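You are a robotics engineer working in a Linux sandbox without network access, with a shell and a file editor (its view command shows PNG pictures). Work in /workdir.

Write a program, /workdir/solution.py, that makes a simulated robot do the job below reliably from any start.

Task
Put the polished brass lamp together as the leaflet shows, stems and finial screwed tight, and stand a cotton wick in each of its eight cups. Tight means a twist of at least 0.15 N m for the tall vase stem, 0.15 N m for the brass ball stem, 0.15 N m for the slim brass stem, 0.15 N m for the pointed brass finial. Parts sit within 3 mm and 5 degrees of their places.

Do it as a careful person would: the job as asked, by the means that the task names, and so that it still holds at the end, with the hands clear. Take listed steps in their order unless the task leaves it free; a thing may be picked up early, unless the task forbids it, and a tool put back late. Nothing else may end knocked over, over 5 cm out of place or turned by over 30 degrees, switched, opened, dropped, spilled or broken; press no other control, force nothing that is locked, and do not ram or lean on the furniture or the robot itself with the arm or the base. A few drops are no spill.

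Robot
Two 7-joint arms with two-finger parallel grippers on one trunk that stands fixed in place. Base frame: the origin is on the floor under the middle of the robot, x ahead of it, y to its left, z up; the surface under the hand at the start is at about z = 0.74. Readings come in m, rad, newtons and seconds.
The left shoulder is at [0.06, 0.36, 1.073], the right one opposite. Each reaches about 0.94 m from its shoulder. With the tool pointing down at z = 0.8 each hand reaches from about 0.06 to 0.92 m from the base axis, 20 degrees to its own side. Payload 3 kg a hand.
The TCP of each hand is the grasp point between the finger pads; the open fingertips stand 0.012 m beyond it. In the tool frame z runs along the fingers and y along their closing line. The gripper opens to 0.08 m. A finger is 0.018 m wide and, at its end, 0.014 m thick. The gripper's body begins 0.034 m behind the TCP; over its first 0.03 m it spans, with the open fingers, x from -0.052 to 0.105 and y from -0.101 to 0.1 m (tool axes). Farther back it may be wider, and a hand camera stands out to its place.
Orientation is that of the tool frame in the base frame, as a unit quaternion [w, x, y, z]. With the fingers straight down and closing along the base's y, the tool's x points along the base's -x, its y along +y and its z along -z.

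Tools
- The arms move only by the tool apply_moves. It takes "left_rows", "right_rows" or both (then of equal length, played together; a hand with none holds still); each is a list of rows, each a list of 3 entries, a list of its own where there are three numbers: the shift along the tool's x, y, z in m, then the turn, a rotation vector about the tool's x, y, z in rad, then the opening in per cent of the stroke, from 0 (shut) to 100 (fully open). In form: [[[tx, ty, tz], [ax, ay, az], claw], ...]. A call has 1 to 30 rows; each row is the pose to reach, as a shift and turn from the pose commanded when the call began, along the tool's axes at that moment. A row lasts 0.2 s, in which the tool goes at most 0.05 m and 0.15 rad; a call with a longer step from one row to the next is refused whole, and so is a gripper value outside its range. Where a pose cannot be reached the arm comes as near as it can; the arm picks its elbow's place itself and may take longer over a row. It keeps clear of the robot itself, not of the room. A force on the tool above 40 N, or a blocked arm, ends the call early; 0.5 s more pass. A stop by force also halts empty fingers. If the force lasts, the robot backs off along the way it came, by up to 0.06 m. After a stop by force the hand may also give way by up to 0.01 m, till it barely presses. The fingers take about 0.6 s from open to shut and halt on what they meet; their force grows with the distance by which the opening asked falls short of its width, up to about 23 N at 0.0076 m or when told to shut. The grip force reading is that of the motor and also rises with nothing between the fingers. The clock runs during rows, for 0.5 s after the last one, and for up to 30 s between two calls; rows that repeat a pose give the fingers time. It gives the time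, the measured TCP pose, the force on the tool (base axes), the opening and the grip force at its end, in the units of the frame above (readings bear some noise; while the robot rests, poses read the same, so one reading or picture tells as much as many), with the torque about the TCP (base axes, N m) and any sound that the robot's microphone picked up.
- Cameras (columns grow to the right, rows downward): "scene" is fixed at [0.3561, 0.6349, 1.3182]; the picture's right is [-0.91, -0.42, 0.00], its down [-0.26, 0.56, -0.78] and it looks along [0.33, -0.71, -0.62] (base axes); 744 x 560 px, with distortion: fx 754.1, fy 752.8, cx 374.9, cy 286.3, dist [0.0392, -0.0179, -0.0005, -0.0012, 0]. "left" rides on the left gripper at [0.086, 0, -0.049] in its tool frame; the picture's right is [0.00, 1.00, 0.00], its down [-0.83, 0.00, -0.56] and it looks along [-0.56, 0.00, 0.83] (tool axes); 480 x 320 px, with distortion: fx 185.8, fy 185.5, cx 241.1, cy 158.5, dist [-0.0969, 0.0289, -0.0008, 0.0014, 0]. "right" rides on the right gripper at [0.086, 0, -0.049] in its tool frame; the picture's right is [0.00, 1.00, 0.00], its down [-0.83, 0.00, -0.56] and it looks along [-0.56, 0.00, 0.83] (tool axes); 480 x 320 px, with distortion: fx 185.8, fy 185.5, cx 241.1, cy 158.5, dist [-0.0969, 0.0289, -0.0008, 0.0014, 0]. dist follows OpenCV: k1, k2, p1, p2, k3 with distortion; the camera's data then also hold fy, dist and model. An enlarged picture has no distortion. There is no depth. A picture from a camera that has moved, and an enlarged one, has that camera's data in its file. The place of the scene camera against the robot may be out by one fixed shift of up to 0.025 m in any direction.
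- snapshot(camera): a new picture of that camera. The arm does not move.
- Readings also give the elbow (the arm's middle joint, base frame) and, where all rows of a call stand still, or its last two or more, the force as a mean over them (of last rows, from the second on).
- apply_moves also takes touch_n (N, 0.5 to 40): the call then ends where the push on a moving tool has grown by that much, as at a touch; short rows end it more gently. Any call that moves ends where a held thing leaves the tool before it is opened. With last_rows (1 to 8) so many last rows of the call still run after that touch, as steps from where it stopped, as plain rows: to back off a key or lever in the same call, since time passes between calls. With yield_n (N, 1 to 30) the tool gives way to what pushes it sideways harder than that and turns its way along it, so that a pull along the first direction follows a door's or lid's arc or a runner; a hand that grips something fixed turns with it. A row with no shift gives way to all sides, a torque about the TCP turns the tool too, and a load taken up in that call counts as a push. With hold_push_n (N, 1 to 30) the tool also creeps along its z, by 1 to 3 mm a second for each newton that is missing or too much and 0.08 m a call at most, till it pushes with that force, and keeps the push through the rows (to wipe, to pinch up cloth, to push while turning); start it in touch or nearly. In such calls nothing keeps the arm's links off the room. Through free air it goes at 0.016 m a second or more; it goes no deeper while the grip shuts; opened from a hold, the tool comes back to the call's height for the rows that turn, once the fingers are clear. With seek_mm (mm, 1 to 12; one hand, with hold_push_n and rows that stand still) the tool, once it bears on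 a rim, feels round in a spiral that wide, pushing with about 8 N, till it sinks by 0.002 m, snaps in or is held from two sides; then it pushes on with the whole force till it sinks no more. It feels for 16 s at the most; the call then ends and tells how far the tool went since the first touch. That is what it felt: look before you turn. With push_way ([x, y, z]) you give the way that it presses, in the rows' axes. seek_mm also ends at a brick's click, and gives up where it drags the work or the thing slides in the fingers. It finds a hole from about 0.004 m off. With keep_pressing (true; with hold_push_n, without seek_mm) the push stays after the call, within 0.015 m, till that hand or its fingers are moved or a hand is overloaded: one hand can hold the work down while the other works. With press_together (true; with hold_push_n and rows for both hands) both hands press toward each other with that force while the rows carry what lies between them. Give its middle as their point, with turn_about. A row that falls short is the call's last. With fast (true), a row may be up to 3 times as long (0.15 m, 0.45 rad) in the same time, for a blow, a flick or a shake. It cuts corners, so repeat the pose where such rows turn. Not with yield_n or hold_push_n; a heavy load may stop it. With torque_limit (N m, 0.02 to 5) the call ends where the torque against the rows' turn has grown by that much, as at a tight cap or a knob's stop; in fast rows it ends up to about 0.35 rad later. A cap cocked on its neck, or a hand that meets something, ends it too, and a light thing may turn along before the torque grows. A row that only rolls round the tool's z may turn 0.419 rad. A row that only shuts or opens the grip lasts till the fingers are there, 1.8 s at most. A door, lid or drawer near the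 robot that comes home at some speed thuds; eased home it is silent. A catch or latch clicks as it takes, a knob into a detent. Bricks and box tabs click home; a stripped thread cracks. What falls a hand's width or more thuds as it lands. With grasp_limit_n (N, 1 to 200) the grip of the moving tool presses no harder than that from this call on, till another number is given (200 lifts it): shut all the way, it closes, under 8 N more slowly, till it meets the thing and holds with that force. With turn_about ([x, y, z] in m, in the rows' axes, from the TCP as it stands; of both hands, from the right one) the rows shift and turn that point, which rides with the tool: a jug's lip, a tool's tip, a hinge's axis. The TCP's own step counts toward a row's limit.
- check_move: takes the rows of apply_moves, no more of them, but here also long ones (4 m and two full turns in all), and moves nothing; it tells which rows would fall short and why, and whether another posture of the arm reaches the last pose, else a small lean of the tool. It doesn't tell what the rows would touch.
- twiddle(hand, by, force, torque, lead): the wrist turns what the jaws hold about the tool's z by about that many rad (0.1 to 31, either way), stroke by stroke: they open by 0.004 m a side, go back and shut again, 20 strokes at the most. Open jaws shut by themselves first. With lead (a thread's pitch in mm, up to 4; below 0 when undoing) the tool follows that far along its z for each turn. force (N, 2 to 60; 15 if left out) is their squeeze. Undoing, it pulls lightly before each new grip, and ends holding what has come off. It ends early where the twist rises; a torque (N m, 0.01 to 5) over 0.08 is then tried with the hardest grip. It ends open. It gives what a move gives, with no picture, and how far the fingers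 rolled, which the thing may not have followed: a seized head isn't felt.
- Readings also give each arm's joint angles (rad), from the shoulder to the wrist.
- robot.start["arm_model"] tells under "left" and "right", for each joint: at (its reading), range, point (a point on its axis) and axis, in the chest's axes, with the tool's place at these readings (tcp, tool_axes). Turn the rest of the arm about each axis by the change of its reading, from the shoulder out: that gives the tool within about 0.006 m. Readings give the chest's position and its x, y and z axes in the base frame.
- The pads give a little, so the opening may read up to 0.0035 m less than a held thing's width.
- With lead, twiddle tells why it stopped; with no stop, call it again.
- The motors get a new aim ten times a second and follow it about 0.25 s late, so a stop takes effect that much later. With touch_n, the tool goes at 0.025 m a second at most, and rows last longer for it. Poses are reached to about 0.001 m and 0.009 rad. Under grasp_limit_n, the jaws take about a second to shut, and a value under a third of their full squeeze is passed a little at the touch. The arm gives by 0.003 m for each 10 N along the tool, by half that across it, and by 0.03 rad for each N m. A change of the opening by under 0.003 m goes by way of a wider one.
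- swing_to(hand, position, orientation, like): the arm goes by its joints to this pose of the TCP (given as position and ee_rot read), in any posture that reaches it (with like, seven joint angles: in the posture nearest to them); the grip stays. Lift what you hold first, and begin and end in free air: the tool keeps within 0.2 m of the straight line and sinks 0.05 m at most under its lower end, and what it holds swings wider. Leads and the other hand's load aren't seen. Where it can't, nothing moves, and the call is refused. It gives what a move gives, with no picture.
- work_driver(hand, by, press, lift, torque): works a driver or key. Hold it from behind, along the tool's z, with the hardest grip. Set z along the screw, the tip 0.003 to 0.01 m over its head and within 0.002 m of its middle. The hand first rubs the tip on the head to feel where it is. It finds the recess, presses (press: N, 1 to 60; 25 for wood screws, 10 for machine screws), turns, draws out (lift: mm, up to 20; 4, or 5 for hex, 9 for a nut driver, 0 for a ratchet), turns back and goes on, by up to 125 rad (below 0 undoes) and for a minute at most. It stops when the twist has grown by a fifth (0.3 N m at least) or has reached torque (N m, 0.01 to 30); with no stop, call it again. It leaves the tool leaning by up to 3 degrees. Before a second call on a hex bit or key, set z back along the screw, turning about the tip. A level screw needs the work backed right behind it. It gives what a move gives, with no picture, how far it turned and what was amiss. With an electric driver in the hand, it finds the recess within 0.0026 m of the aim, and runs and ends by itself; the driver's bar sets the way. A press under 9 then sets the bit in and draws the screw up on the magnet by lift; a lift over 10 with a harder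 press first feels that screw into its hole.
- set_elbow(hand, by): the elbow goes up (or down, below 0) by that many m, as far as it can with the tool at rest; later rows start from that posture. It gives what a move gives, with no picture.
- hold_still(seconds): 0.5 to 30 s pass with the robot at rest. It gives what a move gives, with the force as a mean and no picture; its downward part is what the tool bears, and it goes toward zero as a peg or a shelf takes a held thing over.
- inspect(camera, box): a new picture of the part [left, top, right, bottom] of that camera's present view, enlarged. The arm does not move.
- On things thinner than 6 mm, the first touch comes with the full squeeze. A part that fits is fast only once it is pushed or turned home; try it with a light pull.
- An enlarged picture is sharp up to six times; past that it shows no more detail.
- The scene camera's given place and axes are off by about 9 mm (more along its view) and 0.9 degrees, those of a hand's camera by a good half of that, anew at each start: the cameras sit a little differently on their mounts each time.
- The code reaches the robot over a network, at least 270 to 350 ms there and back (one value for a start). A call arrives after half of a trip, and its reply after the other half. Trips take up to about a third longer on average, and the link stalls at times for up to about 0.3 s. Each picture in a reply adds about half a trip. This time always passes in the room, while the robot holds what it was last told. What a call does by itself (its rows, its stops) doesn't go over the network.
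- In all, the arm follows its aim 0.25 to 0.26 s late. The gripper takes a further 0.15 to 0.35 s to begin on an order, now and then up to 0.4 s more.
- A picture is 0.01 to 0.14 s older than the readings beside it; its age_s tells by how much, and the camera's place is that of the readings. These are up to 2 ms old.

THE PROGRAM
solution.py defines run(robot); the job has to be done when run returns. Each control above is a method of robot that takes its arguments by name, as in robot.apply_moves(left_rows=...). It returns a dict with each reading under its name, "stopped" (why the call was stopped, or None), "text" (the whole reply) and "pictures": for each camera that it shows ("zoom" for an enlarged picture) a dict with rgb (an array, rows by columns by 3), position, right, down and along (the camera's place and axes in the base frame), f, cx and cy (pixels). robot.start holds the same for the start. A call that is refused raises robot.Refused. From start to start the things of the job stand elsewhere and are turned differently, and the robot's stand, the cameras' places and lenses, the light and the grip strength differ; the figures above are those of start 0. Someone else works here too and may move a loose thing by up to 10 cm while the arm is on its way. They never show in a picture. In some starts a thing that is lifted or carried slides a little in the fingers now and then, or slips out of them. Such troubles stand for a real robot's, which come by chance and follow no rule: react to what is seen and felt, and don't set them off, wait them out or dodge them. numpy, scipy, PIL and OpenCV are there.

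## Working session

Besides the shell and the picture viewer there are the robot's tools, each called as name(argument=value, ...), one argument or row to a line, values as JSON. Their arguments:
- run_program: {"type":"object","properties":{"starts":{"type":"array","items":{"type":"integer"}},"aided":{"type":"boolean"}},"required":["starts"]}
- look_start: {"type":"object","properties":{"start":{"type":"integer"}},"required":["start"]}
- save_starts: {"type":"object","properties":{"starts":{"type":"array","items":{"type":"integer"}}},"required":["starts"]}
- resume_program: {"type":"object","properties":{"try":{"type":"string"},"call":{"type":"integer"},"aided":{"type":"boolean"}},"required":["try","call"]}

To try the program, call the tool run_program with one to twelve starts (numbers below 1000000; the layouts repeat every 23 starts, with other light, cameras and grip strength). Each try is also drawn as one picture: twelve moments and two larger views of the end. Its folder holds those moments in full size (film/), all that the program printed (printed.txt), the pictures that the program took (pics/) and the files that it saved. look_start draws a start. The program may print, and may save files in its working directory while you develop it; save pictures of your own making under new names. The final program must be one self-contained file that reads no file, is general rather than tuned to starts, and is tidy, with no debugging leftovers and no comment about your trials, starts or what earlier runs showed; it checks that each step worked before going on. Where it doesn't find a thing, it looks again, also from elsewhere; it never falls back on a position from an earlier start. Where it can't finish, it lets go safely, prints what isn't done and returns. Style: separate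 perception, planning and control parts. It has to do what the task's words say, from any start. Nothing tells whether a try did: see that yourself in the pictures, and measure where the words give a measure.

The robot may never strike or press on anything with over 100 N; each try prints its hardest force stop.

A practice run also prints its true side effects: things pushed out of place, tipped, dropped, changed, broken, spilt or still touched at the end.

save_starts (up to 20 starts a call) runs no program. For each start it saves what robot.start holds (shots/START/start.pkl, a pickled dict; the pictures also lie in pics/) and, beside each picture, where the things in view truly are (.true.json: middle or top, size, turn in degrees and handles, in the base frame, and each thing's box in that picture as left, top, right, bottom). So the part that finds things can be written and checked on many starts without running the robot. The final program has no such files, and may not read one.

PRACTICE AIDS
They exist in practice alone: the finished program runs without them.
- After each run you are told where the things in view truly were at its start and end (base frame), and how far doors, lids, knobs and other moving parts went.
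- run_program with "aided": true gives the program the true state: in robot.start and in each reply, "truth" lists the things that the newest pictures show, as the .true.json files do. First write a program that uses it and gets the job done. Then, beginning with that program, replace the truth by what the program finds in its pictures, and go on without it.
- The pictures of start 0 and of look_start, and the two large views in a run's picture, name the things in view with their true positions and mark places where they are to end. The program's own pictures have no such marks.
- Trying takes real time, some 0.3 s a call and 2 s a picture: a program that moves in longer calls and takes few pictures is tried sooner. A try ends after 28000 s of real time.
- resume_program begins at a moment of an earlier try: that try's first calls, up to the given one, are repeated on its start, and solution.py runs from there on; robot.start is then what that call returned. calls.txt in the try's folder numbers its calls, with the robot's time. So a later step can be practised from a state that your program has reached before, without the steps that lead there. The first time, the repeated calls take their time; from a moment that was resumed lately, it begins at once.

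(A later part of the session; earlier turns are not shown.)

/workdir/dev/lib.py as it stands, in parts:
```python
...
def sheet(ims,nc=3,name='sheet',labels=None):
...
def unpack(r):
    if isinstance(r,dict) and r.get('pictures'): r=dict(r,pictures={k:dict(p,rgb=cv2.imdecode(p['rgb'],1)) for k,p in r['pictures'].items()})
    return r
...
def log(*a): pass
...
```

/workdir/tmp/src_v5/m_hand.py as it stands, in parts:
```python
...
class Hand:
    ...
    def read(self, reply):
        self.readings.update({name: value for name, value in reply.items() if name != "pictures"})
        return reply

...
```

```bash
cd /workdir && cat dev/m1.py; ls runs/mock | head; grep -E "^> (TROUBLE|SHIFT|confirm|stud|PART)|DROP|drop" runs/mock/log.txt | cut -c1-200 | tail -30
```

```text
exec(open('/workdir/dev/lib.py').read())
b=pickle.load(open(f'/workdir/tmp/b{sys.argv[1]}.pkl','rb')); mode=sys.argv[2] if len(sys.argv)>2 else ''
os.makedirs(f'/workdir/tmp/mock{mode}',exist_ok=True); os.chdir(f'/workdir/tmp/mock{mode}')
exec(open('/workdir/dev/hook.py').read()); exec(open('/workdir/dev/mock.py').read())
M=Mock([Thing(t.part,t.pose) for t in b.loose+b.lamp.parts]); ROBOT=_Rec(M); Job.step=_step
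done=set()
def dropper(s,k):
    if s.hold[k] and s.hold[k][0].pose.at[2]>.84:
        t=s.hold[k][0]
        if t.part in (VASE,BALL,SLIM,FINIAL,WICK,RING) and t.part not in done:
            done.add(t.part); s.hold[k]=None; s.w[k]=0
            spot=on_table(t.pose.at)+s.rng.normal(0,.012,3)*(1,1,0)
            t.pose=t.part.lying(spot,s.rng.uniform(0,6.28)) if t.part.balance else Pose(spot); log('MOCK: drop',t.part.name,t.pose.at)
            return 'the held thing left the tool'
def mover(s,k):
    for t in s.things:
        if not s.hold[k] and t.part in (FOOT,COLLAR,DISH5,WICK) and t.part not in done and t.pose.at[2]<.745 and np.linalg.norm(t.pose.at+UP*t.part.grip_height-s.pose(k).at)<.06:
            for _ in range(200):
                a=s.rng.uniform(0,6.28); p=t.pose.at+.09*np.array([np.cos(a),np.sin(a),0])
                if all(o is t or apart(o.pose.at,p)>o.part.radius+t.part.radius+.01 for o in s.things) and b.clutter.bare_within(p)>t.part.radius:
                    done.add(t.part); t.pose=upright(*p,t.pose.yaw+.3); log('MOCK: moved',t.part.name,p); break
M.events={'drop':[dropper],'move':[mover]}.get(mode,[])
job=Job(ROBOT); job.bench=job.scout.bench=b
for h in job.hands.values(): h.camera.margin=.0025
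try: job.build()
except Hopeless as e: print('HOPELESS',e)
job.stand_clear(); print('done',M.t,ROBOT.n,job.undone())
log.txt
rec.pkl
> SHIFT cotton_wick[740.1 -88.6 744. ] right 0 0.0185 0.4368 [ 620. -250.  740.]
MOCK: drop cotton wick [ 0.7195 -0.0882  0.75  ]
> TROUBLE Lost the cotton wick has slipped out of the fingers
> confirm cotton_wick[740.6 -88.1 740. ] P[725.  -95.4 740. ][ 0.  0. -0.] 0.4392
> confirm cotton_wick[740.6 -88.1 740. ] P[725.6 -94.7 740. ][ 0.  0. -0.] 0.4772
> SHIFT cotton_wick[719.4 -88.4 750.7] right -1.25 0.019 3.643 [ 620. -250.  740.]
> SHIFT cotton_wick[759.7   8.6 744. ] left 0.2 0.0185 1.107 [590. 190. 740.]
> PART bell_collar[492.6  91.9 740. ] left 0.606
> PART tall_vase_stem[431.2 -95.4 740. ] left 0.3878
MOCK: drop tall vase stem [ 0.4576 -0.0887  0.7596]
> TROUBLE Lost the tall vase stem has slipped out of the fingers
> confirm tall_vase_stem[431.7 -95.8 740. ] P[443.6 -97.1 740. ][0. 0. 0.] 0.1296
> confirm tall_vase_stem[431.7 -95.8 740. ] P[ 425.3 -108.1  740. ][ 0.  0. -0.] 0.1626
> SHIFT tall_vase_stem[457.  -88.7 763.1] left 0.8 0.0355 2.174 [ 410. -100.  740.]
> PART tall_vase_stem[ 409.9 -101.3  740. ] left 0.388
> PART flat_ring[ 477.9 -182.1  740. ] right 0.4102
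MOCK: drop flat ring [ 0.4574 -0.194   0.74  ]
> TROUBLE Lost the flat ring has slipped out of the fingers
> confirm flat_ring[ 478.7 -182.4  740. ] P[ 457.4 -194.   740. ][ 0.  0. -0.] 1
> PART flat_ring[ 457.4 -194.   740. ] right 0.4547
> PART ball_stem[ 596.2 -144.3  740. ] right 0.3946
MOCK: drop ball stem [ 0.5869 -0.1493  0.7627]
> TROUBLE Lost the ball stem has slipped out of the fingers
> confirm ball_stem[ 596.2 -145.3  740. ] P[ 581.4 -130.2  740. ][ 0.  0. -0.] 0.2566
> confirm ball_stem[ 596.2 -145.3  740. ] P[ 582.6 -130.2  740. ][ 0.  0. -0.] 0.3441
```

```bash
cd /workdir && grep -E "^> (TROUBLE|SHIFT|confirm|stud|PART)|DROP|drop" tmp/mockdrop/log.txt | cut -c1-200 | tail -14; cat dev/mock.py | head -70; python - <<'E'
exec(open('/workdir/dev/lib.py').read())
f=open('/workdir/tmp/mockdrop/rec.pkl','rb'); R=[]
while True:
    try: R.append(pickle.load(f))
    except EOFError: break
L=open('/workdir/tmp/mockdrop/log.txt').read().split('\n'); i=next(i for i,l in enumerate(L) if 'drop ball' in l)
import re
n=int(re.match(r'#(\d+)',next(l for l in L[i:] if l.startswith('#'))).group(1))
ims=[list(unpack(r[2])['pictures'].values())[0]['rgb'] for r in R[n:] if r[0]=='inspect'][:9]
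sheet(ims,3)
E
```

```text
MOCK: drop ball stem [ 0.5077 -0.3401  0.7678]
> TROUBLE Lost the ball stem has slipped out of the fingers
> confirm ball_stem[ 517.5 -342.2  740. ] P[ 524.9 -347.1  740. ][ 0.  0. -0.] 0.3235
> confirm ball_stem[ 517.5 -342.2  740. ] P[ 523.5 -345.9  740. ][ 0.  0. -0.] 0.3081
> SHIFT ball_stem[ 507.7 -340.1  767.5] right -2.15 0.043 1.169 [ 435.61 -279.81  767.78]
MOCK: dropped ball stem 0.0 1.884649683098178
> TROUBLE Lost the ball stem is not where it was
> confirm ball_stem[ 435.6 -279.8  767.8] P[ 434.6 -254.3  769.9][64.3 16.3 -2. ] 0.2725
> confirm ball_stem[ 435.6 -279.8  767.8] P[ 450.1 -256.   767.1][ 73.9   8.3 -16.7] 0.21
> confirm cotton_wick[ 624.7 -303.   744. ] P[ 624.7 -303.   744. ][ 0.  0. -0.] 0.8777
> confirm cotton_wick[ 621.6 -186.7  740. ] P[ 621.6 -186.7  740. ][ 0.  0. -0.] 0.8638
> confirm cotton_wick[ 596.3 -223.3  740. ] P[ 596.3 -223.3  740. ][ 0.  0. -0.] 0.8601
> confirm cotton_wick[ 620.1 -360.3  740. ] P[ 620.1 -360.2  740. ][ 0.  0. 20.] 0.865
> confirm cotton_wick[ 550.1 -200.2  740. ] P[ 550.  -200.2  740. ][  0.   0. -80.] 0.8734
# crude kinematic stand-in for the robot, to catch logic errors offline
import copy
class Mock:
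    class Refused(Exception): pass
    def __init__(s,things,seed=0):
        s.rng=np.random.default_rng(seed); s.things=things; s.t=0; s.truth=None
        s.cmd={k:ARMS[k].rest for k in SIDES}; s.err={k:np.zeros(3) for k in SIDES}; s.w={k:.08 for k in SIDES}; s.hold={k:None for k in SIDES}
        s.cam=Pose(np.array([.086,0,-.049]),Rotation.from_matrix(np.array([[0,1,0],[-.83,0,-.56],[-.56,0,.83]]).T).as_matrix())
        s.start=s.reply(); s.events=[]
    def pose(s,k): return s.cmd[k].shifted(s.err[k])
    def reply(s,stopped=None,**x):
        r=dict(time=s.t,stopped=stopped,text=stopped or '',pictures={},**x)
        for k in SIDES:
            p=s.pose(k); q=Rotation.from_matrix(p.axes).as_quat()
            r.update({k+'_position':p.at.round(4).tolist(),k+'_ee_rot':[q[3],*q[:3]],k+'_grip_width':round(s.w[k],4),k+'_grip_force':20. if s.hold[k] else 0.,k+'_joint angles':[0]*7,k+'_ft_force':[0,0,0],k+'_ft_torque':[0,0,0],k+'_elbow':ARMS[k].joints(*stacked([p]))[1][0].tolist()})
        return r
    def floor(s,t):
        z=TABLE_Z+t.pose.at[2]-min(t.pose.outward(o.rings(24).reshape(-1,3))[:,2].min() for o in t.part.solids)
        for o in s.things:
            if o is t or any(h and h[0] is o for h in s.hold.values()) or o.pose.at[2]>t.pose.at[2]-.003: continue
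            d=apart(o.pose.at,t.pose.at)
            if t.part is WICK:
                for c in o.part.cups:
                    if apart(o.pose.outward(np.array(c)),t.pose.at)<.003: z=max(z,o.pose.at[2]+c[2])
            elif d<.02:
                z=max(z,o.pose.at[2]+o.part.seat+t.part.lead*.001*(t.part.turns-getattr(t,'turns',0)))
                if (o.part.lead or o.part is FOOT) and d>.001 and t.pose.at[2]>o.pose.at[2]+o.part.height-.0015: z=max(z,o.pose.at[2]+o.part.height)
        return z
    def apply_moves(s,left_rows=None,right_rows=None,touch_n=None,**o):
        k='left' if left_rows else 'right'; rows=left_rows or right_rows; a=s.cmd[k]; stop=None
        if len(rows)>30: raise s.Refused('too many rows')
        P=[a]+[a@Pose(np.array(r[0]),turn(r[1])) for r in rows]
        for p,q in zip(P,P[1:]):
            if np.linalg.norm(p.at-q.at)>.05 or np.linalg.norm(Rotation.from_matrix(p.axes.T@q.axes).as_rotvec())>.15: raise s.Refused('step too long')
        if np.linalg.norm(P[-1].at-a.at)>.003 and not touch_n: s.err[k]=s.rng.normal(0,.0004,3)
        for p in P[1:]:
            s.cmd[k]=p; s.t+=.2
            if s.hold[k]:
                t,h=s.hold[k]; t.pose=s.pose(k)@h; z=s.floor(t)
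                if t.pose.at[2]<z-(.0003 if touch_n else .004):
                    s.cmd[k]=p.shifted(UP*(z-t.pose.at[2])); t.pose=s.pose(k)@h
                    stop='the push grew by as much as was asked' if touch_n else 'force passed its limit at 40 N'; break
        want=rows[-1][2]*.0008; p=s.pose(k)
        if s.hold[k] and want>s.w[k]+.002:
            t=s.hold[k][0]; s.hold[k]=None; z=s.floor(t)
            if t.pose.at[2]-z>.004 or t.pose.tilt>.5: log('MOCK: dropped',t.part.name,t.pose.at[2]-z,t.pose.tilt)
            t.pose=upright(*t.pose.at[:2],s.floor(Thing(t.part,upright(*t.pose.at))) if t.pose.at[2]-z>.03 else z,t.pose.yaw)
        if not s.hold[k]:
            was=s.w[k]; s.w[k]=want
            for t in s.things:
                h=np.clip(t.pose.inward(p.at)[2],0,t.part.height+.012); g=p.inward(t.pose.outward(UP*h))
                down=.012 if t.pose.tilt<.3 else .009; wd=t.part.width_between(min(h-down+(0 if h<.026 or t.part is not WICK else .007),t.part.height-.003),h+.009) if not t.part.cups else t.part.grip_width
                if t.part is FOOT: wd=.012
                if want<wd<was+.003 and abs(g[0])<.012 and abs(g[2])<.014 and abs(g[1])<.008:
                    t.pose=t.pose.shifted(-g[1]*p.axes[:,1]); hh=p.inverse()@t.pose
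                    if wd<.01 and t.pose.tilt<.3:
                        a=hh.axes[:,2]; b=unit(a*(1,0,1)); hh=nudged(hh,np.r_[0,0,0,np.cross(a,b)],.028)
                    s.hold[k]=(t,hh); s.w[k]=wd-.001; break
        for e in s.events: stop=e(s,k) or stop
        s.t+=1; return s.reply(stop)
    def twiddle(s,hand,by,torque=1,**o):
        p=s.pose(hand); s.hold[hand]=None
        t=min((t for t in s.things if t.part.lead),key=lambda t:np.linalg.norm(t.pose.outward(UP*t.part.grip_height)-p.at))
        had=getattr(t,'turns',0); t.turns=np.clip(had+by/2/np.pi,0,t.part.turns); d=(t.turns-had)*t.part.lead*.001
        t.pose=t.pose.shifted(-UP*d); s.cmd[hand]=s.cmd[hand].shifted(-UP*d); s.w[hand]=t.part.grip_width+.016; s.t+=20*(t.turns-had)+8
        ok=t.turns==t.part.turns and torque<.23
        return s.reply('the twist at the wrist rose to the torque asked for' if ok else None,**{'fingers rolled':(t.turns-had)*2*np.pi if ok else by,'strokes':10})
    def set_elbow(s,**o): return s.reply()
    def hold_still(s,**o): return s.reply()
    def picture(s,k,box):
```

View /workdir/tmp/sheet.png

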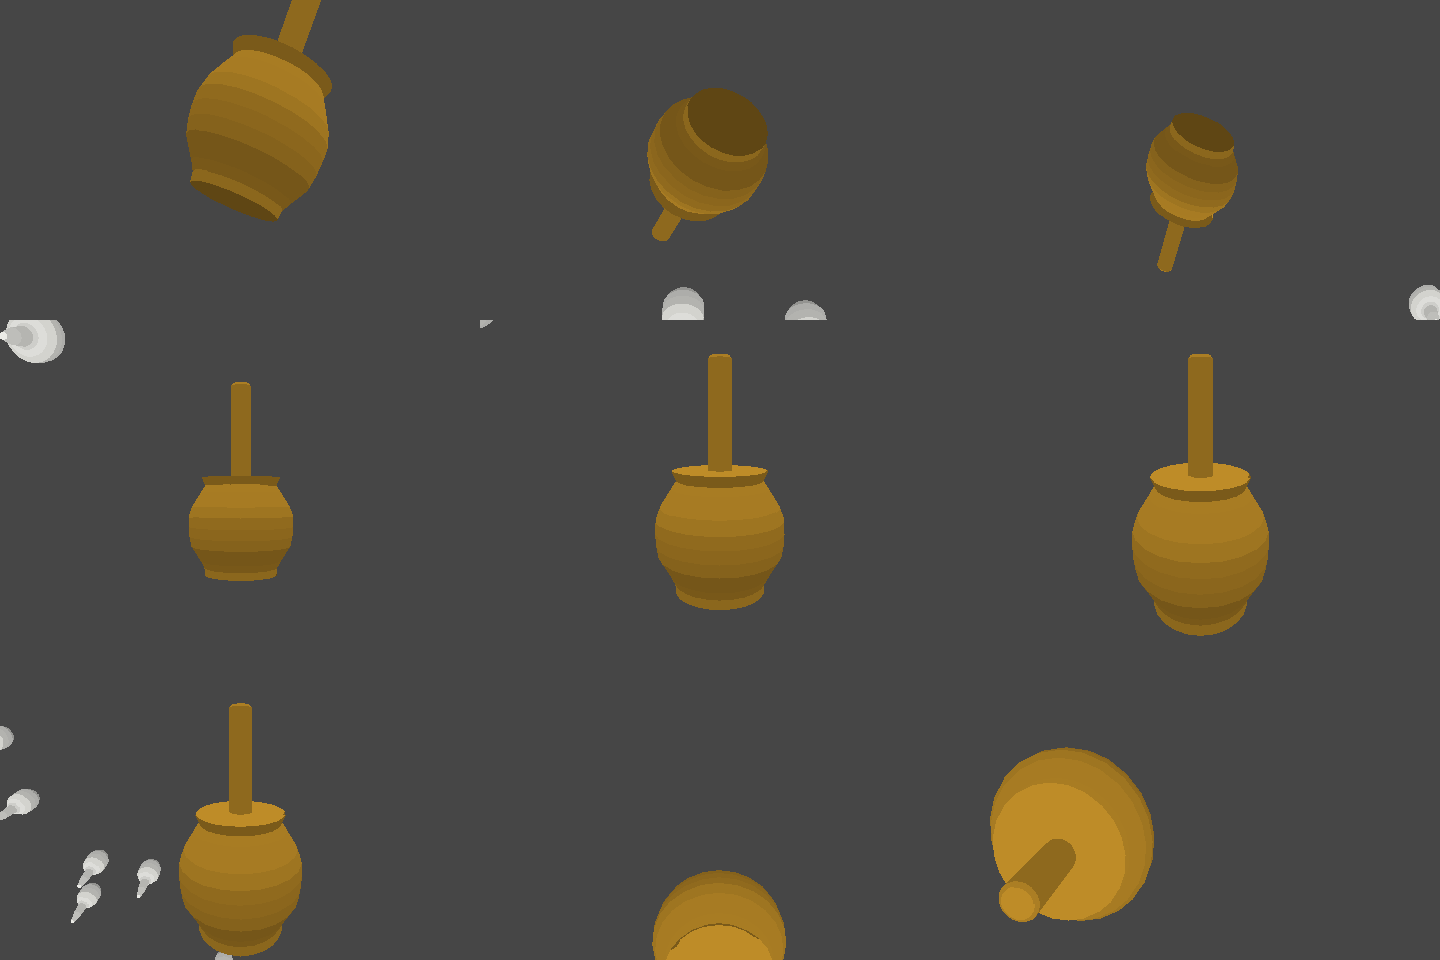

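```bash
cd /workdir && wc -l solution.py && cp solution.py tmp/solution_final_v1.py && python -c "import ast;ast.parse(open('solution.py').read());print('ok')" && grep -n "open(\|truth\|pickle" solution.py | head; ls runs | tail -5
```

```text
2886 solution.py
ok
026_start83
026_start85
026_start86
026_start88
mock
```

run_program(
  starts=[20,21,22,93,95,99],
)

```text
start 20: the program ran to its end; ended at 1839 s after 631 calls; force stops 0; side effects: none; picture: runs/027_start20/film.png
truly, at the start (base frame, m): brass lamp foot middle [0.664, 0.067, 0.778], turned 163.0 degrees; brass bell collar middle [0.517, 0.303, 0.75], turned 77.0 degrees; flat brass ring middle [0.574, -0.065, 0.747], turned 85.0 degrees; five-cup oil dish middle [0.724, 0.256, 0.754], turned 77.0 degrees; three-cup oil dish middle [0.811, 0.425, 0.754], turned 83.0 degrees; cotton wick middle [0.438, -0.157, 0.757], turned 32.0 degrees; cotton wick middle [0.415, -0.022, 0.757], turned -60.0 degrees; cotton wick middle [0.488, 0.034, 0.757], turned -177.0 degrees; cotton wick middle [0.732, -0.165, 0.761], turned -132.0 degrees; cotton wick middle [0.845, -0.183, 0.757], turned 57.0 degrees; cotton wick middle [0.791, -0.015, 0.757], turned -33.0 degrees; cotton wick middle [0.396, -0.186, 0.757], turned -83.0 degrees; cotton wick middle [0.5, -0.283, 0.757], turned -24.0 degrees; tall vase stem middle [0.386, 0.044, 0.785], turned 179.0 degrees; brass ball stem middle [0.592, -0.208, 0.779], turned 22.0 degrees; slim brass stem middle [0.572, 0.439, 0.79], turned -172.0 degrees
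truly, at the end (base frame, m): brass lamp foot middle [0.63, 0.041, 0.778], turned 162.0 degrees; brass bell collar middle [0.63, 0.041, 0.795], turned 54.0 degrees; flat brass ring middle [0.63, 0.041, 0.877], turned 90.0 degrees; five-cup oil dish middle [0.634, 0.036, 0.938], turned 51.0 degrees; three-cup oil dish middle [0.639, 0.034, 1.028], turned 50.0 degrees; cotton wick middle [0.678, 0.001, 0.956], turned 28.0 degrees; cotton wick middle [0.613, 0.098, 0.956], turned -45.0 degrees; cotton wick middle [0.682, 0.073, 0.956], turned -171.0 degrees; cotton wick middle [0.607, -0.017, 0.956], turned -146.0 degrees; cotton wick middle [0.664, 0.013, 1.046], turned -53.0 degrees; cotton wick middle [0.569, 0.044, 0.956], turned -98.0 degrees; cotton wick middle [0.637, 0.085, 1.046], turned -48.0 degrees; cotton wick middle [0.588, 0.025, 1.046], turned 85.0 degrees; tall vase stem middle [0.63, 0.041, 0.85], turned 176.0 degrees; brass ball stem middle [0.63, 0.041, 0.923], turned 25.0 degrees; slim brass stem middle [0.63, 0.041, 1.002], turned 131.0 degrees
The lamp is together and has a wick in each cup.

start 21: the program ran to its end; ended at 2048 s after 698 calls; force stops 0; side effects: none; picture: runs/027_start21/film.png
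truly, at the start (base frame, m): brass lamp foot middle [0.707, -0.051, 0.778], turned 166.0 degrees; brass bell collar middle [0.547, 0.0, 0.75], turned -78.0 degrees; flat brass ring middle [0.479, -0.154, 0.747], turned -101.0 degrees; five-cup oil dish middle [0.886, 0.263, 0.754], turned 71.0 degrees; three-cup oil dish middle [0.559, 0.129, 0.754], turned 147.0 degrees; cotton wick middle [0.666, 0.1, 0.757], turned 156.0 degrees; cotton wick middle [0.451, -0.33, 0.757], turned -13.0 degrees; cotton wick middle [0.372, -0.09, 0.757], turned 7.0 degrees; cotton wick middle [0.87, -0.342, 0.757], turned -117.0 degrees; cotton wick middle [0.549, -0.366, 0.757], turned -177.0 degrees; cotton wick middle [0.793, -0.188, 0.757], turned -63.0 degrees; cotton wick middle [0.527, -0.303, 0.757], turned 18.0 degrees; cotton wick middle [0.639, -0.314, 0.757], turned 60.0 degrees; tall vase stem middle [0.612, -0.242, 0.785], turned 110.0 degrees; brass ball stem middle [0.609, -0.428, 0.779], turned -46.0 degrees; slim brass stem middle [0.75, 0.257, 0.79], turned -36.0 degrees
truly, at the end (base frame, m): brass lamp foot middle [0.661, 0.0, 0.778], turned 171.0 degrees; brass bell collar middle [0.66, 0.0, 0.795], turned -82.0 degrees; flat brass ring middle [0.661, -0.001, 0.877], turned -104.0 degrees; five-cup oil dish middle [0.654, -0.001, 0.938], turned -74.0 degrees; three-cup oil dish middle [0.667, 0.009, 1.028], turned 144.0 degrees; cotton wick middle [0.699, 0.049, 0.956], turned 156.0 degrees; cotton wick middle [0.616, 0.004, 1.046], turned 138.0 degrees; cotton wick middle [0.626, 0.051, 0.956], turned 42.0 degrees; cotton wick middle [0.688, 0.037, 1.046], turned 38.0 degrees; cotton wick middle [0.681, -0.041, 1.046], turned 113.0 degrees; cotton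 wick middle [0.718, -0.022, 0.956], turned -34.0 degrees; cotton wick middle [0.601, -0.016, 0.956], turned 58.0 degrees; cotton wick middle [0.658, -0.062, 0.956], turned 58.0 degrees; tall vase stem middle [0.661, 0.0, 0.85], turned 117.0 degrees; brass ball stem middle [0.661, 0.0, 0.923], turned 68.0 degrees; slim brass stem middle [0.661, 0.0, 1.002], turned -67.0 degrees
The lamp is together and has a wick in each cup.

start 22: the program ran to its end; ended at 1923 s after 652 calls; force stops 0; side effects: none; picture: runs/027_start22/film.png
truly, at the start (base frame, m): brass lamp foot middle [0.631, 0.011, 0.778], turned 87.0 degrees; brass bell collar middle [0.518, 0.142, 0.75], turned -23.0 degrees; flat brass ring middle [0.436, 0.001, 0.747], turned 37.0 degrees; five-cup oil dish middle [0.707, 0.205, 0.754], turned 11.0 degrees; three-cup oil dish middle [0.348, 0.176, 0.754], turned 170.0 degrees; cotton wick middle [0.417, -0.143, 0.757], turned 172.0 degrees; cotton wick middle [0.701, -0.112, 0.761], turned 151.0 degrees; cotton wick middle [0.792, -0.133, 0.757], turned -110.0 degrees; cotton wick middle [0.431, -0.274, 0.757], turned -73.0 degrees; cotton wick middle [0.515, 0.025, 0.757], turned 11.0 degrees; cotton wick middle [0.753, -0.237, 0.761], turned -88.0 degrees; cotton wick middle [0.549, -0.197, 0.757], turned 11.0 degrees; cotton wick middle [0.744, -0.372, 0.757], turned 155.0 degrees; tall vase stem middle [0.779, -0.059, 0.785], turned 162.0 degrees; brass ball stem middle [0.588, -0.139, 0.779], turned -177.0 degrees; slim brass stem middle [0.512, 0.243, 0.79], turned 50.0 degrees
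truly, at the end (base frame, m): brass lamp foot middle [0.631, 0.01, 0.778], turned 85.0 degrees; brass bell collar middle [0.63, 0.01, 0.795], turned -17.0 degrees; flat brass ring middle [0.63, 0.01, 0.877], turned 43.0 degrees; five-cup oil dish middle [0.63, 0.004, 0.938], turned -4.0 degrees; three-cup oil dish middle [0.638, 0.019, 1.028], turned 140.0 degrees; cotton wick middle [0.571, -0.006, 0.956], turned 170.0 degrees; cotton wick middle [0.627, -0.051, 0.956], turned 21.0 degrees; cotton wick middle [0.661, 0.044, 1.046], turned 4.0 degrees; cotton wick middle [0.587, 0.018, 1.046], turned 68.0 degrees; cotton wick middle [0.67, 0.057, 0.956], turned 30.0 degrees; cotton wick middle [0.688, -0.014, 0.956], turned -47.0 degrees; cotton wick middle [0.598, 0.062, 0.956], turned 71.0 degrees; cotton wick middle [0.647, -0.033, 1.046], turned -130.0 degrees; tall vase stem middle [0.631, 0.01, 0.85], turned 158.0 degrees; brass ball stem middle [0.631, 0.01, 0.923], turned 173.0 degrees; slim brass stem middle [0.631, 0.01, 1.002], turned 11.0 degrees
The lamp is together and has a wick in each cup.

start 93: the program ran to its end; ended at 2086 s after 734 calls; force stops 0; side effects: none; picture: runs/027_start93/film.png
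truly, at the start (base frame, m): brass lamp foot middle [0.767, 0.021, 0.778], turned -19.0 degrees; brass bell collar middle [0.622, 0.162, 0.75], turned -145.0 degrees; flat brass ring middle [0.48, -0.134, 0.747], turned 130.0 degrees; five-cup oil dish middle [0.781, 0.199, 0.754], turned -89.0 degrees; three-cup oil dish middle [0.692, 0.361, 0.754], turned 124.0 degrees; cotton wick middle [0.591, -0.091, 0.757], turned 104.0 degrees; cotton wick middle [0.607, 0.058, 0.757], turned 39.0 degrees; cotton wick middle [0.883, -0.235, 0.757], turned 41.0 degrees; cotton wick middle [0.55, -0.212, 0.757], turned 4.0 degrees; cotton wick middle [0.754, -0.171, 0.761], turned 5.0 degrees; cotton wick middle [0.652, 0.079, 0.757], turned -78.0 degrees; cotton wick middle [0.588, -0.012, 0.757], turned 101.0 degrees; cotton wick middle [0.474, -0.214, 0.757], turned 112.0 degrees; tall vase stem middle [0.642, -0.025, 0.785], turned -101.0 degrees; brass ball stem middle [0.649, -0.17, 0.779], turned -82.0 degrees; slim brass stem middle [0.853, 0.316, 0.79], turned 14.0 degrees
truly, at the end (base frame, m): brass lamp foot middle [0.52, 0.089, 0.778], turned -59.0 degrees; brass bell collar middle [0.52, 0.088, 0.795], turned -168.0 degrees; flat brass ring middle [0.52, 0.089, 0.877], turned 151.0 degrees; five-cup oil dish middle [0.517, 0.094, 0.938], turned -149.0 degrees; three-cup oil dish middle [0.531, 0.089, 1.028], turned 91.0 degrees; cotton wick middle [0.576, 0.064, 0.956], turned 91.0 degrees; cotton wick middle [0.489, 0.143, 0.956], turned -5.0 degrees; cotton wick middle [0.497, 0.049, 1.046], turned -171.0 degrees; cotton wick middle [0.514, 0.028, 0.956], turned 11.0 degrees; cotton wick middle [0.497, 0.128, 1.046], turned 96.0 degrees; cotton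 wick middle [0.562, 0.134, 0.956], turned 177.0 degrees; cotton wick middle [0.564, 0.09, 1.046], turned -79.0 degrees; cotton wick middle [0.46, 0.076, 0.956], turned 139.0 degrees; tall vase stem middle [0.52, 0.089, 0.85], turned -115.0 degrees; brass ball stem middle [0.52, 0.089, 0.923], turned -85.0 degrees; slim brass stem middle [0.52, 0.089, 1.002], turned -34.0 degrees
The lamp is together and has a wick in each cup.

start 95: the program ran to its end; ended at 2108 s after 726 calls; force stops 0; side effects: none; picture: runs/027_start95/film.png
truly, at the start (base frame, m): brass lamp foot middle [0.73, 0.081, 0.778], turned 101.0 degrees; brass bell collar middle [0.617, -0.052, 0.75], turned -26.0 degrees; flat brass ring middle [0.716, -0.123, 0.747], turned -81.0 degrees; five-cup oil dish middle [0.836, 0.258, 0.754], turned -87.0 degrees; three-cup oil dish middle [0.483, 0.222, 0.754], turned 161.0 degrees; cotton wick middle [0.856, 0.095, 0.757], turned -71.0 degrees; cotton wick middle [0.505, 0.107, 0.757], turned 173.0 degrees; cotton wick middle [0.766, -0.302, 0.757], turned -54.0 degrees; cotton wick middle [0.78, -0.119, 0.761], turned 3.0 degrees; cotton wick middle [0.673, 0.192, 0.757], turned 117.0 degrees; cotton wick middle [0.861, -0.013, 0.757], turned -32.0 degrees; cotton wick middle [0.539, 0.034, 0.757], turned -89.0 degrees; cotton wick middle [0.796, -0.153, 0.761], turned 101.0 degrees; tall vase stem middle [0.528, -0.189, 0.785], turned 173.0 degrees; brass ball stem middle [0.665, -0.209, 0.779], turned -74.0 degrees; slim brass stem middle [0.823, 0.384, 0.79], turned -17.0 degrees
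truly, at the end (base frame, m): brass lamp foot middle [0.511, -0.091, 0.778], turned 74.0 degrees; brass bell collar middle [0.511, -0.092, 0.795], turned 48.0 degrees; flat brass ring middle [0.511, -0.091, 0.877], turned -77.0 degrees; five-cup oil dish middle [0.506, -0.089, 0.938], turned -111.0 degrees; three-cup oil dish middle [0.52, -0.085, 1.028], turned 129.0 degrees; cotton wick middle [0.517, -0.137, 1.046], turned 29.0 degrees; cotton wick middle [0.514, -0.03, 0.956], turned 179.0 degrees; cotton wick middle [0.472, -0.141, 0.956], turned 94.0 degrees; cotton wick middle [0.468, -0.076, 1.046], turned -49.0 degrees; cotton wick middle [0.57, -0.074, 0.956], turned 15.0 degrees; cotton wick middle [0.453, -0.069, 0.956], turned 103.0 degrees; cotton wick middle [0.545, -0.143, 0.956], turned 107.0 degrees; tall vase stem middle [0.511, -0.091, 0.85], turned 156.0 degrees; brass ball stem middle [0.511, -0.091, 0.923], turned -72.0 degrees; slim brass stem middle [0.511, -0.091, 1.002], turned -87.0 degrees; pointed brass finial middle [0.511, -0.091, 1.074], turned 38.0 degrees
The lamp is together and has a wick in each cup.

start 99: the program ran to its end; ended at 2019 s after 677 calls; force stops 0; side effects: none; picture: runs/027_start99/film.png
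truly, at the start (base frame, m): brass lamp foot middle [0.612, -0.046, 0.778], turned 2.0 degrees; brass bell collar middle [0.411, 0.051, 0.75], turned 4.0 degrees; flat brass ring middle [0.472, -0.277, 0.747], turned -37.0 degrees; five-cup oil dish middle [0.711, 0.185, 0.754], turned -86.0 degrees; three-cup oil dish middle [0.461, 0.199, 0.754], turned 157.0 degrees; cotton wick middle [0.471, 0.054, 0.757], turned 38.0 degrees; cotton wick middle [0.735, 0.008, 0.757], turned -83.0 degrees; cotton wick middle [0.488, 0.008, 0.757], turned 78.0 degrees; cotton wick middle [0.878, -0.299, 0.757], turned 170.0 degrees; cotton wick middle [0.73, -0.066, 0.757], turned 12.0 degrees; cotton wick middle [0.741, -0.169, 0.761], turned -26.0 degrees; cotton wick middle [0.8, -0.317, 0.757], turned 67.0 degrees; cotton wick middle [0.541, -0.181, 0.757], turned 21.0 degrees; tall vase stem middle [0.592, 0.172, 0.785], turned -152.0 degrees; brass ball stem middle [0.731, -0.436, 0.779], turned -72.0 degrees; slim brass stem middle [0.79, 0.343, 0.79], turned 5.0 degrees
truly, at the end (base frame, m): brass lamp foot middle [0.631, -0.009, 0.778], turned 3.0 degrees; brass bell collar middle [0.632, -0.009, 0.795], turned 15.0 degrees; flat brass ring middle [0.632, -0.008, 0.877], turned -16.0 degrees; five-cup oil dish middle [0.625, -0.009, 0.938], turned -93.0 degrees; three-cup oil dish middle [0.637, 0.001, 1.028], turned 147.0 degrees; cotton wick middle [0.615, 0.051, 0.956], turned 43.0 degrees; cotton wick middle [0.656, 0.03, 1.046], turned 46.0 degrees; cotton wick middle [0.682, 0.025, 0.956], turned 78.0 degrees; cotton wick middle [0.584, -0.006, 1.046], turned 44.0 degrees; cotton wick middle [0.679, -0.048, 0.956], turned -39.0 degrees; cotton wick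 middle [0.609, -0.066, 0.956], turned 27.0 degrees; cotton wick middle [0.652, -0.05, 1.046], turned -52.0 degrees; cotton wick middle [0.568, -0.005, 0.956], turned -23.0 degrees; tall vase stem middle [0.631, -0.009, 0.85], turned -177.0 degrees; brass ball stem middle [0.631, -0.009, 0.923], turned -39.0 degrees; slim brass stem middle [0.631, -0.009, 1.002], turned -43.0 degrees
The lamp is together and has a wick in each cup.
```

View /workdir/runs/027_start20/film.png

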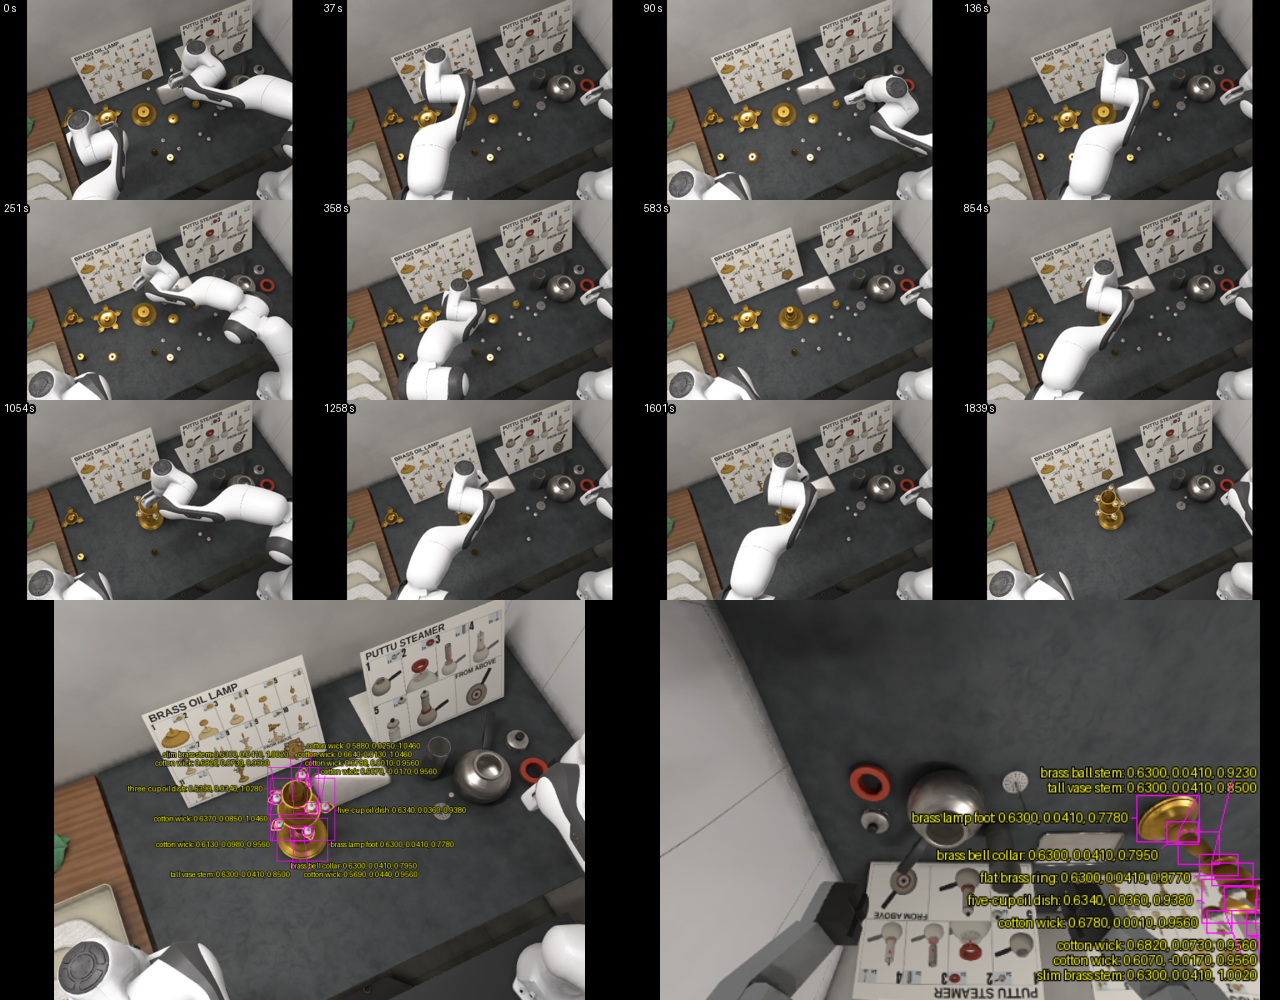

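View /workdir/runs/027_start95/film.png

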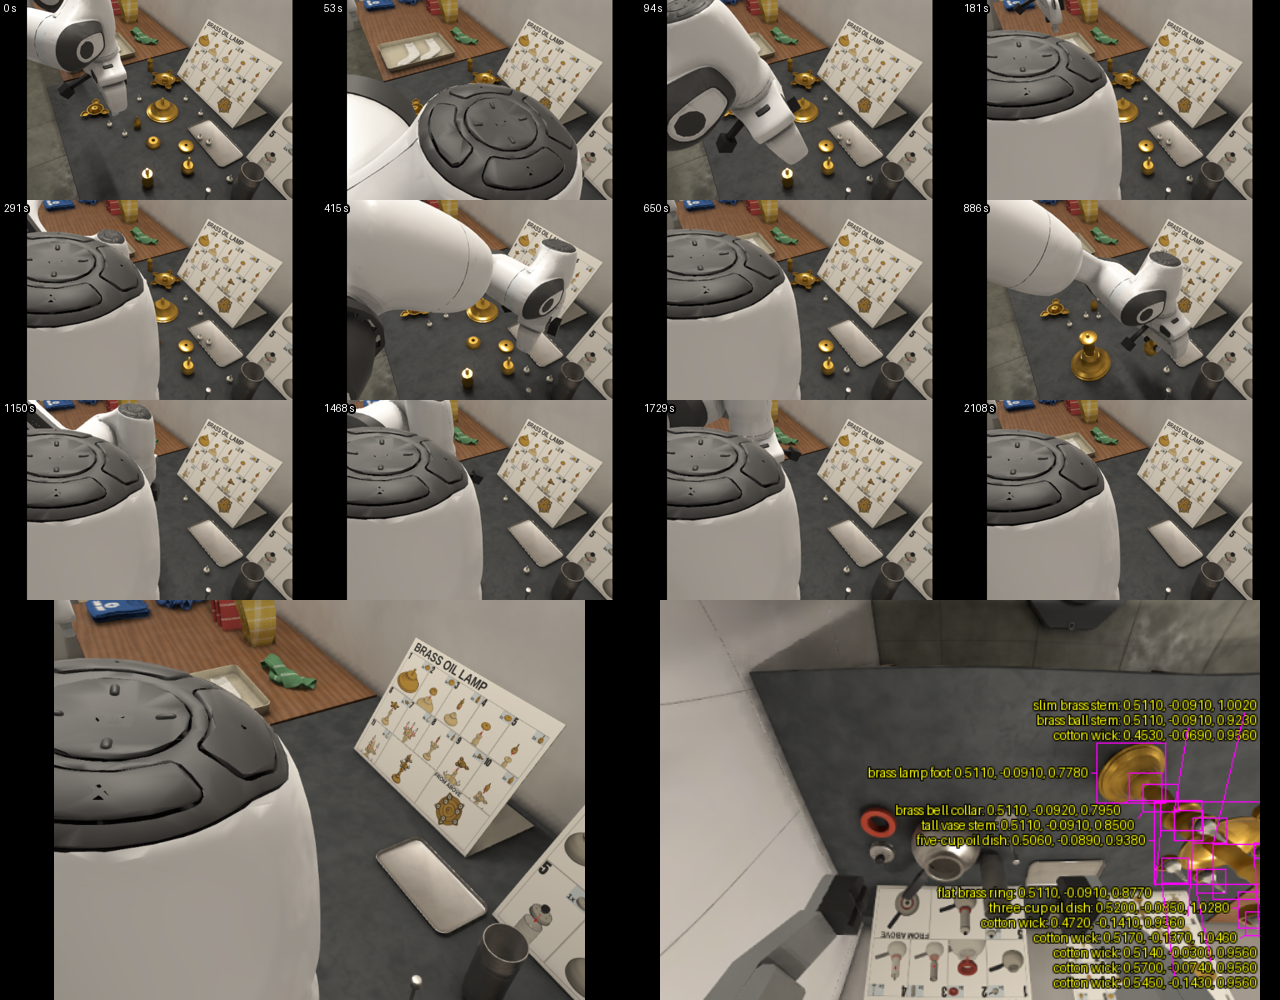

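```bash
cd /workdir && for s in 20 21 22 93 95 99; do echo "== $s"; cat runs/027_start$s/printed.txt; ls runs/027_start$s runs/027_start$s/film | tr '\n' ' '; echo; done; tail -5 runs/027_start20/calls.txt
```

```text
== 20
The lamp is together and has a wick in each cup.
runs/027_start20: calls.txt film film.png pics printed.txt solution.py  runs/027_start20/film: 00_0s.png 01_37s.png 02_90s.png 03_136s.png 04_251s.png 05_358s.png 06_583s.png 07_854s.png 08_1054s.png 09_1258s.png 10_1601s.png 11_1839s.png 
== 21
The lamp is together and has a wick in each cup.
runs/027_start21: calls.txt film film.png pics printed.txt solution.py  runs/027_start21/film: 00_0s.png 01_38s.png 02_91s.png 03_139s.png 04_246s.png 05_395s.png 06_623s.png 07_1031s.png 08_1209s.png 09_1421s.png 10_1789s.png 11_2048s.png 
== 22
The lamp is together and has a wick in each cup.
runs/027_start22: calls.txt film film.png pics printed.txt solution.py  runs/027_start22/film: 00_0s.png 01_37s.png 02_90s.png 03_136s.png 04_243s.png 05_345s.png 06_545s.png 07_876s.png 08_1079s.png 09_1278s.png 10_1657s.png 11_1923s.png 
== 93
The lamp is together and has a wick in each cup.
runs/027_start93: calls.txt film film.png pics printed.txt solution.py  runs/027_start93/film: 00_0s.png 01_50s.png 02_91s.png 03_190s.png 04_302s.png 05_432s.png 06_675s.png 07_913s.png 08_1176s.png 09_1470s.png 10_1732s.png 11_2086s.png 
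== 95
The lamp is together and has a wick in each cup.
runs/027_start95: calls.txt film film.png pics printed.txt solution.py  runs/027_start95/film: 00_0s.png 01_53s.png 02_94s.png 03_181s.png 04_291s.png 05_415s.png 06_650s.png 07_886s.png 08_1150s.png 09_1468s.png 10_1729s.png 11_2108s.png 
== 99
The lamp is together and has a wick in each cup.
runs/027_start99: calls.txt film film.png pics printed.txt solution.py  runs/027_start99/film: 00_0s.png 01_38s.png 02_93s.png 03_141s.png 04_285s.png 05_418s.png 06_663s.png 07_950s.png 08_1172s.png 09_1397s.png 10_1759s.png 11_2019s.png 
627 1827.6 s inspect
628 1830.2 s apply_moves
629 1830.5 s inspect
630 1834.9 s apply_moves
631 1839.3 s apply_moves
```

```bash
cd /workdir && ls runs/027_start20/pics | tail -12; ls runs/027_start20/pics | wc -l; cat dev/lib.py | head -60; ls dev
```

```text
675_zoom.json
675_zoom.png
678_zoom.json
678_zoom.png
680_zoom.json
680_zoom.png
684_zoom.json
684_zoom.png
686_zoom.json
686_zoom.png
688_zoom.json
688_zoom.png
460
import sys,pickle,glob,os
for f in sorted(glob.glob('/workdir/src/*.py')): exec(compile(open(f).read(),f,'exec'))
from PIL import Image,ImageDraw
np.set_printoptions(precision=4,suppress=True,linewidth=160)
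BYNAME={'brass lamp foot':FOOT,'brass bell collar':COLLAR,'flat brass ring':RING,'five-cup oil dish':DISH5,'three-cup oil dish':DISH3,'cotton wick':WICK,'tall vase stem':VASE,'brass ball stem':BALL,'slim brass stem':SLIM,'pointed brass finial':FINIAL}
def tpose(t): return upright(t['centre'][0],t['centre'][1],t['foot_top_z'][0],np.radians(t['yaw']))
def overlay(view,models,k=1,col=(0,255,255)):
    im=cv2.resize(view.rgb,None,fx=k,fy=k,interpolation=cv2.INTER_CUBIC) if k!=1 else view.rgb.copy()
    for m in models:
        p,n,l=m.edges(view,[o for o in models if o is not m]); px=(view.project(m.pose.outward(p))+.5)*k-.5
        for q,li in zip(px,l): cv2.circle(im,tuple(np.round(q*8).astype(int)),6,col if li else (255,0,255),-1,cv2.LINE_AA,3)
    return im
def sheet(ims,nc=3,name='sheet',labels=None):
    h=max(i.shape[0] for i in ims); w=max(i.shape[1] for i in ims)
    S=Image.new('RGB',(w*nc,h*((len(ims)+nc-1)//nc)))
    for k,i in enumerate(ims):
        if i.ndim==2: i=np.dstack([np.clip(i*255,0,255).astype(np.uint8)]*3)
        a=Image.fromarray(i)
        if labels: ImageDraw.Draw(a).text((3,3),str(labels[k]),fill=(0,255,0))
        S.paste(a,(k%nc*w,k//nc*h))
    S.save(f'/workdir/tmp/{name}.png')
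def load9(s):
    S=pickle.load(open(f'/workdir/runs/009_start{s}/shots.pkl','rb'))
    cams={c:Camera() for c in SIDES}
    for x in S[1:]:
        st=x["st"];c=x["cam"];q=st[c+"_ee_rot"]
        x["view"]=View(x["pic"],cams[c],[Fingers(Pose(np.array(st[c+"_position"]),Rotation.from_quat(q[1:]+q[:1]).as_matrix()),0.08,0.006)])
    for c in SIDES:
        px=np.concatenate([x['pic']['rgb'][:150,100:380].reshape(-1,3) for x in S[1:] if x['cam']==c and x['tag']=='survey']).astype(float)
        px=px[(px.sum(1)>90)&(px.sum(1)<400)]
        g=np.median(px/px.mean(1,keepdims=True),0); cams[c].grey=g.astype(np.float32)
    return S[0]['truth'],S[1:],cams
def records(run):
    d=(glob.glob(f"/workdir/runs/{run}") or sorted(glob.glob(f"/workdir/runs/{run}*")))[-1]; f=open(d+'/rec.pkl','rb'); out=[]
    while True:
        try: out.append(pickle.load(f))
        except (EOFError,pickle.UnpicklingError): return out
def unpack(r):
    if isinstance(r,dict) and r.get('pictures'): r=dict(r,pictures={k:dict(p,rgb=cv2.imdecode(p['rgb'],1)) for k,p in r['pictures'].items()})
    return r
def rviews(run,cams=None):
    cams=cams or {c:Camera() for c in SIDES}; rd={}; out=[]
    for n,(name,kw,r,tag) in enumerate(records(run)):
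        if isinstance(r,str): continue
        rd.update({k:v for k,v in r.items() if k!='pictures'})
        if name in('snapshot','inspect') and kw['camera']!='scene':
            c=kw['camera']; q=rd[c+'_ee_rot']; tool=Pose(np.array(rd[c+'_position']),Rotation.from_quat(q[1:]+q[:1]).as_matrix())
            v=View(list(unpack(r)['pictures'].values())[0],cams[c],[Fingers(tool,rd[c+'_grip_width']+.002)])
            v.tag,v.n,v.side,v.tool,v.truth=tag,n,c,tool,r.get('truth'); out.append(v)
    return out,cams
def cal9(s):
    T,S,cams=load9(s)
    th={t['name']:Thing(BYNAME[t['name']],tpose(t)) for t in T if 'wick' not in t['name']}
    sg=[(x['view'],th[x['tag'].split(' ',1)[1]]) for x in S if x['tag'].startswith(('zoom','cal')) and 'wick' not in x['tag']]
    return T,S,cams,th,calibrate(sg,.74)
def topview(P,tb=.74,k=2.):
    im=np.zeros((int(880/k),int(1400/k),3),np.uint8); P=P[np.argsort(P[:,2])]
    h=np.clip((P[:,2]-tb)/.32,0,1); c=cv2.applyColorMap((h*255).astype(np.uint8)[:,None],cv2.COLORMAP_TURBO)[:,0,::-1]
    r=np.clip(((1.12-P[:,0])*1000/k).astype(int),0,im.shape[0]-1); q=np.clip(((.7-P[:,1])*1000/k).astype(int),0,im.shape[1]-1)
    im[r,q]=c
base0.py
build.sh
chk.py
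d1.py
d10.py
d11.py
d2.py
d3.py
d4.py
d5.py
d6.py
d7.py
d8.py
d9.py
e1.py
e2.py
e20.py
e21.py
e22.py
e23.py
e3.py
e4.py
ed.py
f1.py
f2.py
f3.py
f4.py
f5.py
f6.py
f7.py
geo.py
hook.py
hull.py
hull2.py
lib.py
m1.py
mkb.py
mkh.py
mock.py
q1.py
q10.py
q2.py
q3.py
q4.py
q5.py
q6.py
q7.py
q8.py
q9.py
r1.py
refine.py
s1.py
s2.py
s3.py
s4.py
sheet.py
sum.sh
t1.py
t10.py
t11.py
t12.py
t13.py
t14.py
t15.py
t16.py
t17.py
t18.py
t2.py
t3.py
t4.py
t5.py
t6.py
t7.py
t8.py
t9.py
tr.py
v1.py
v2.py
w1.py
w2.py
x1.py
x2.py
x20.py
x21.py
x22.py
x3.py
x4.py
x5.py
```

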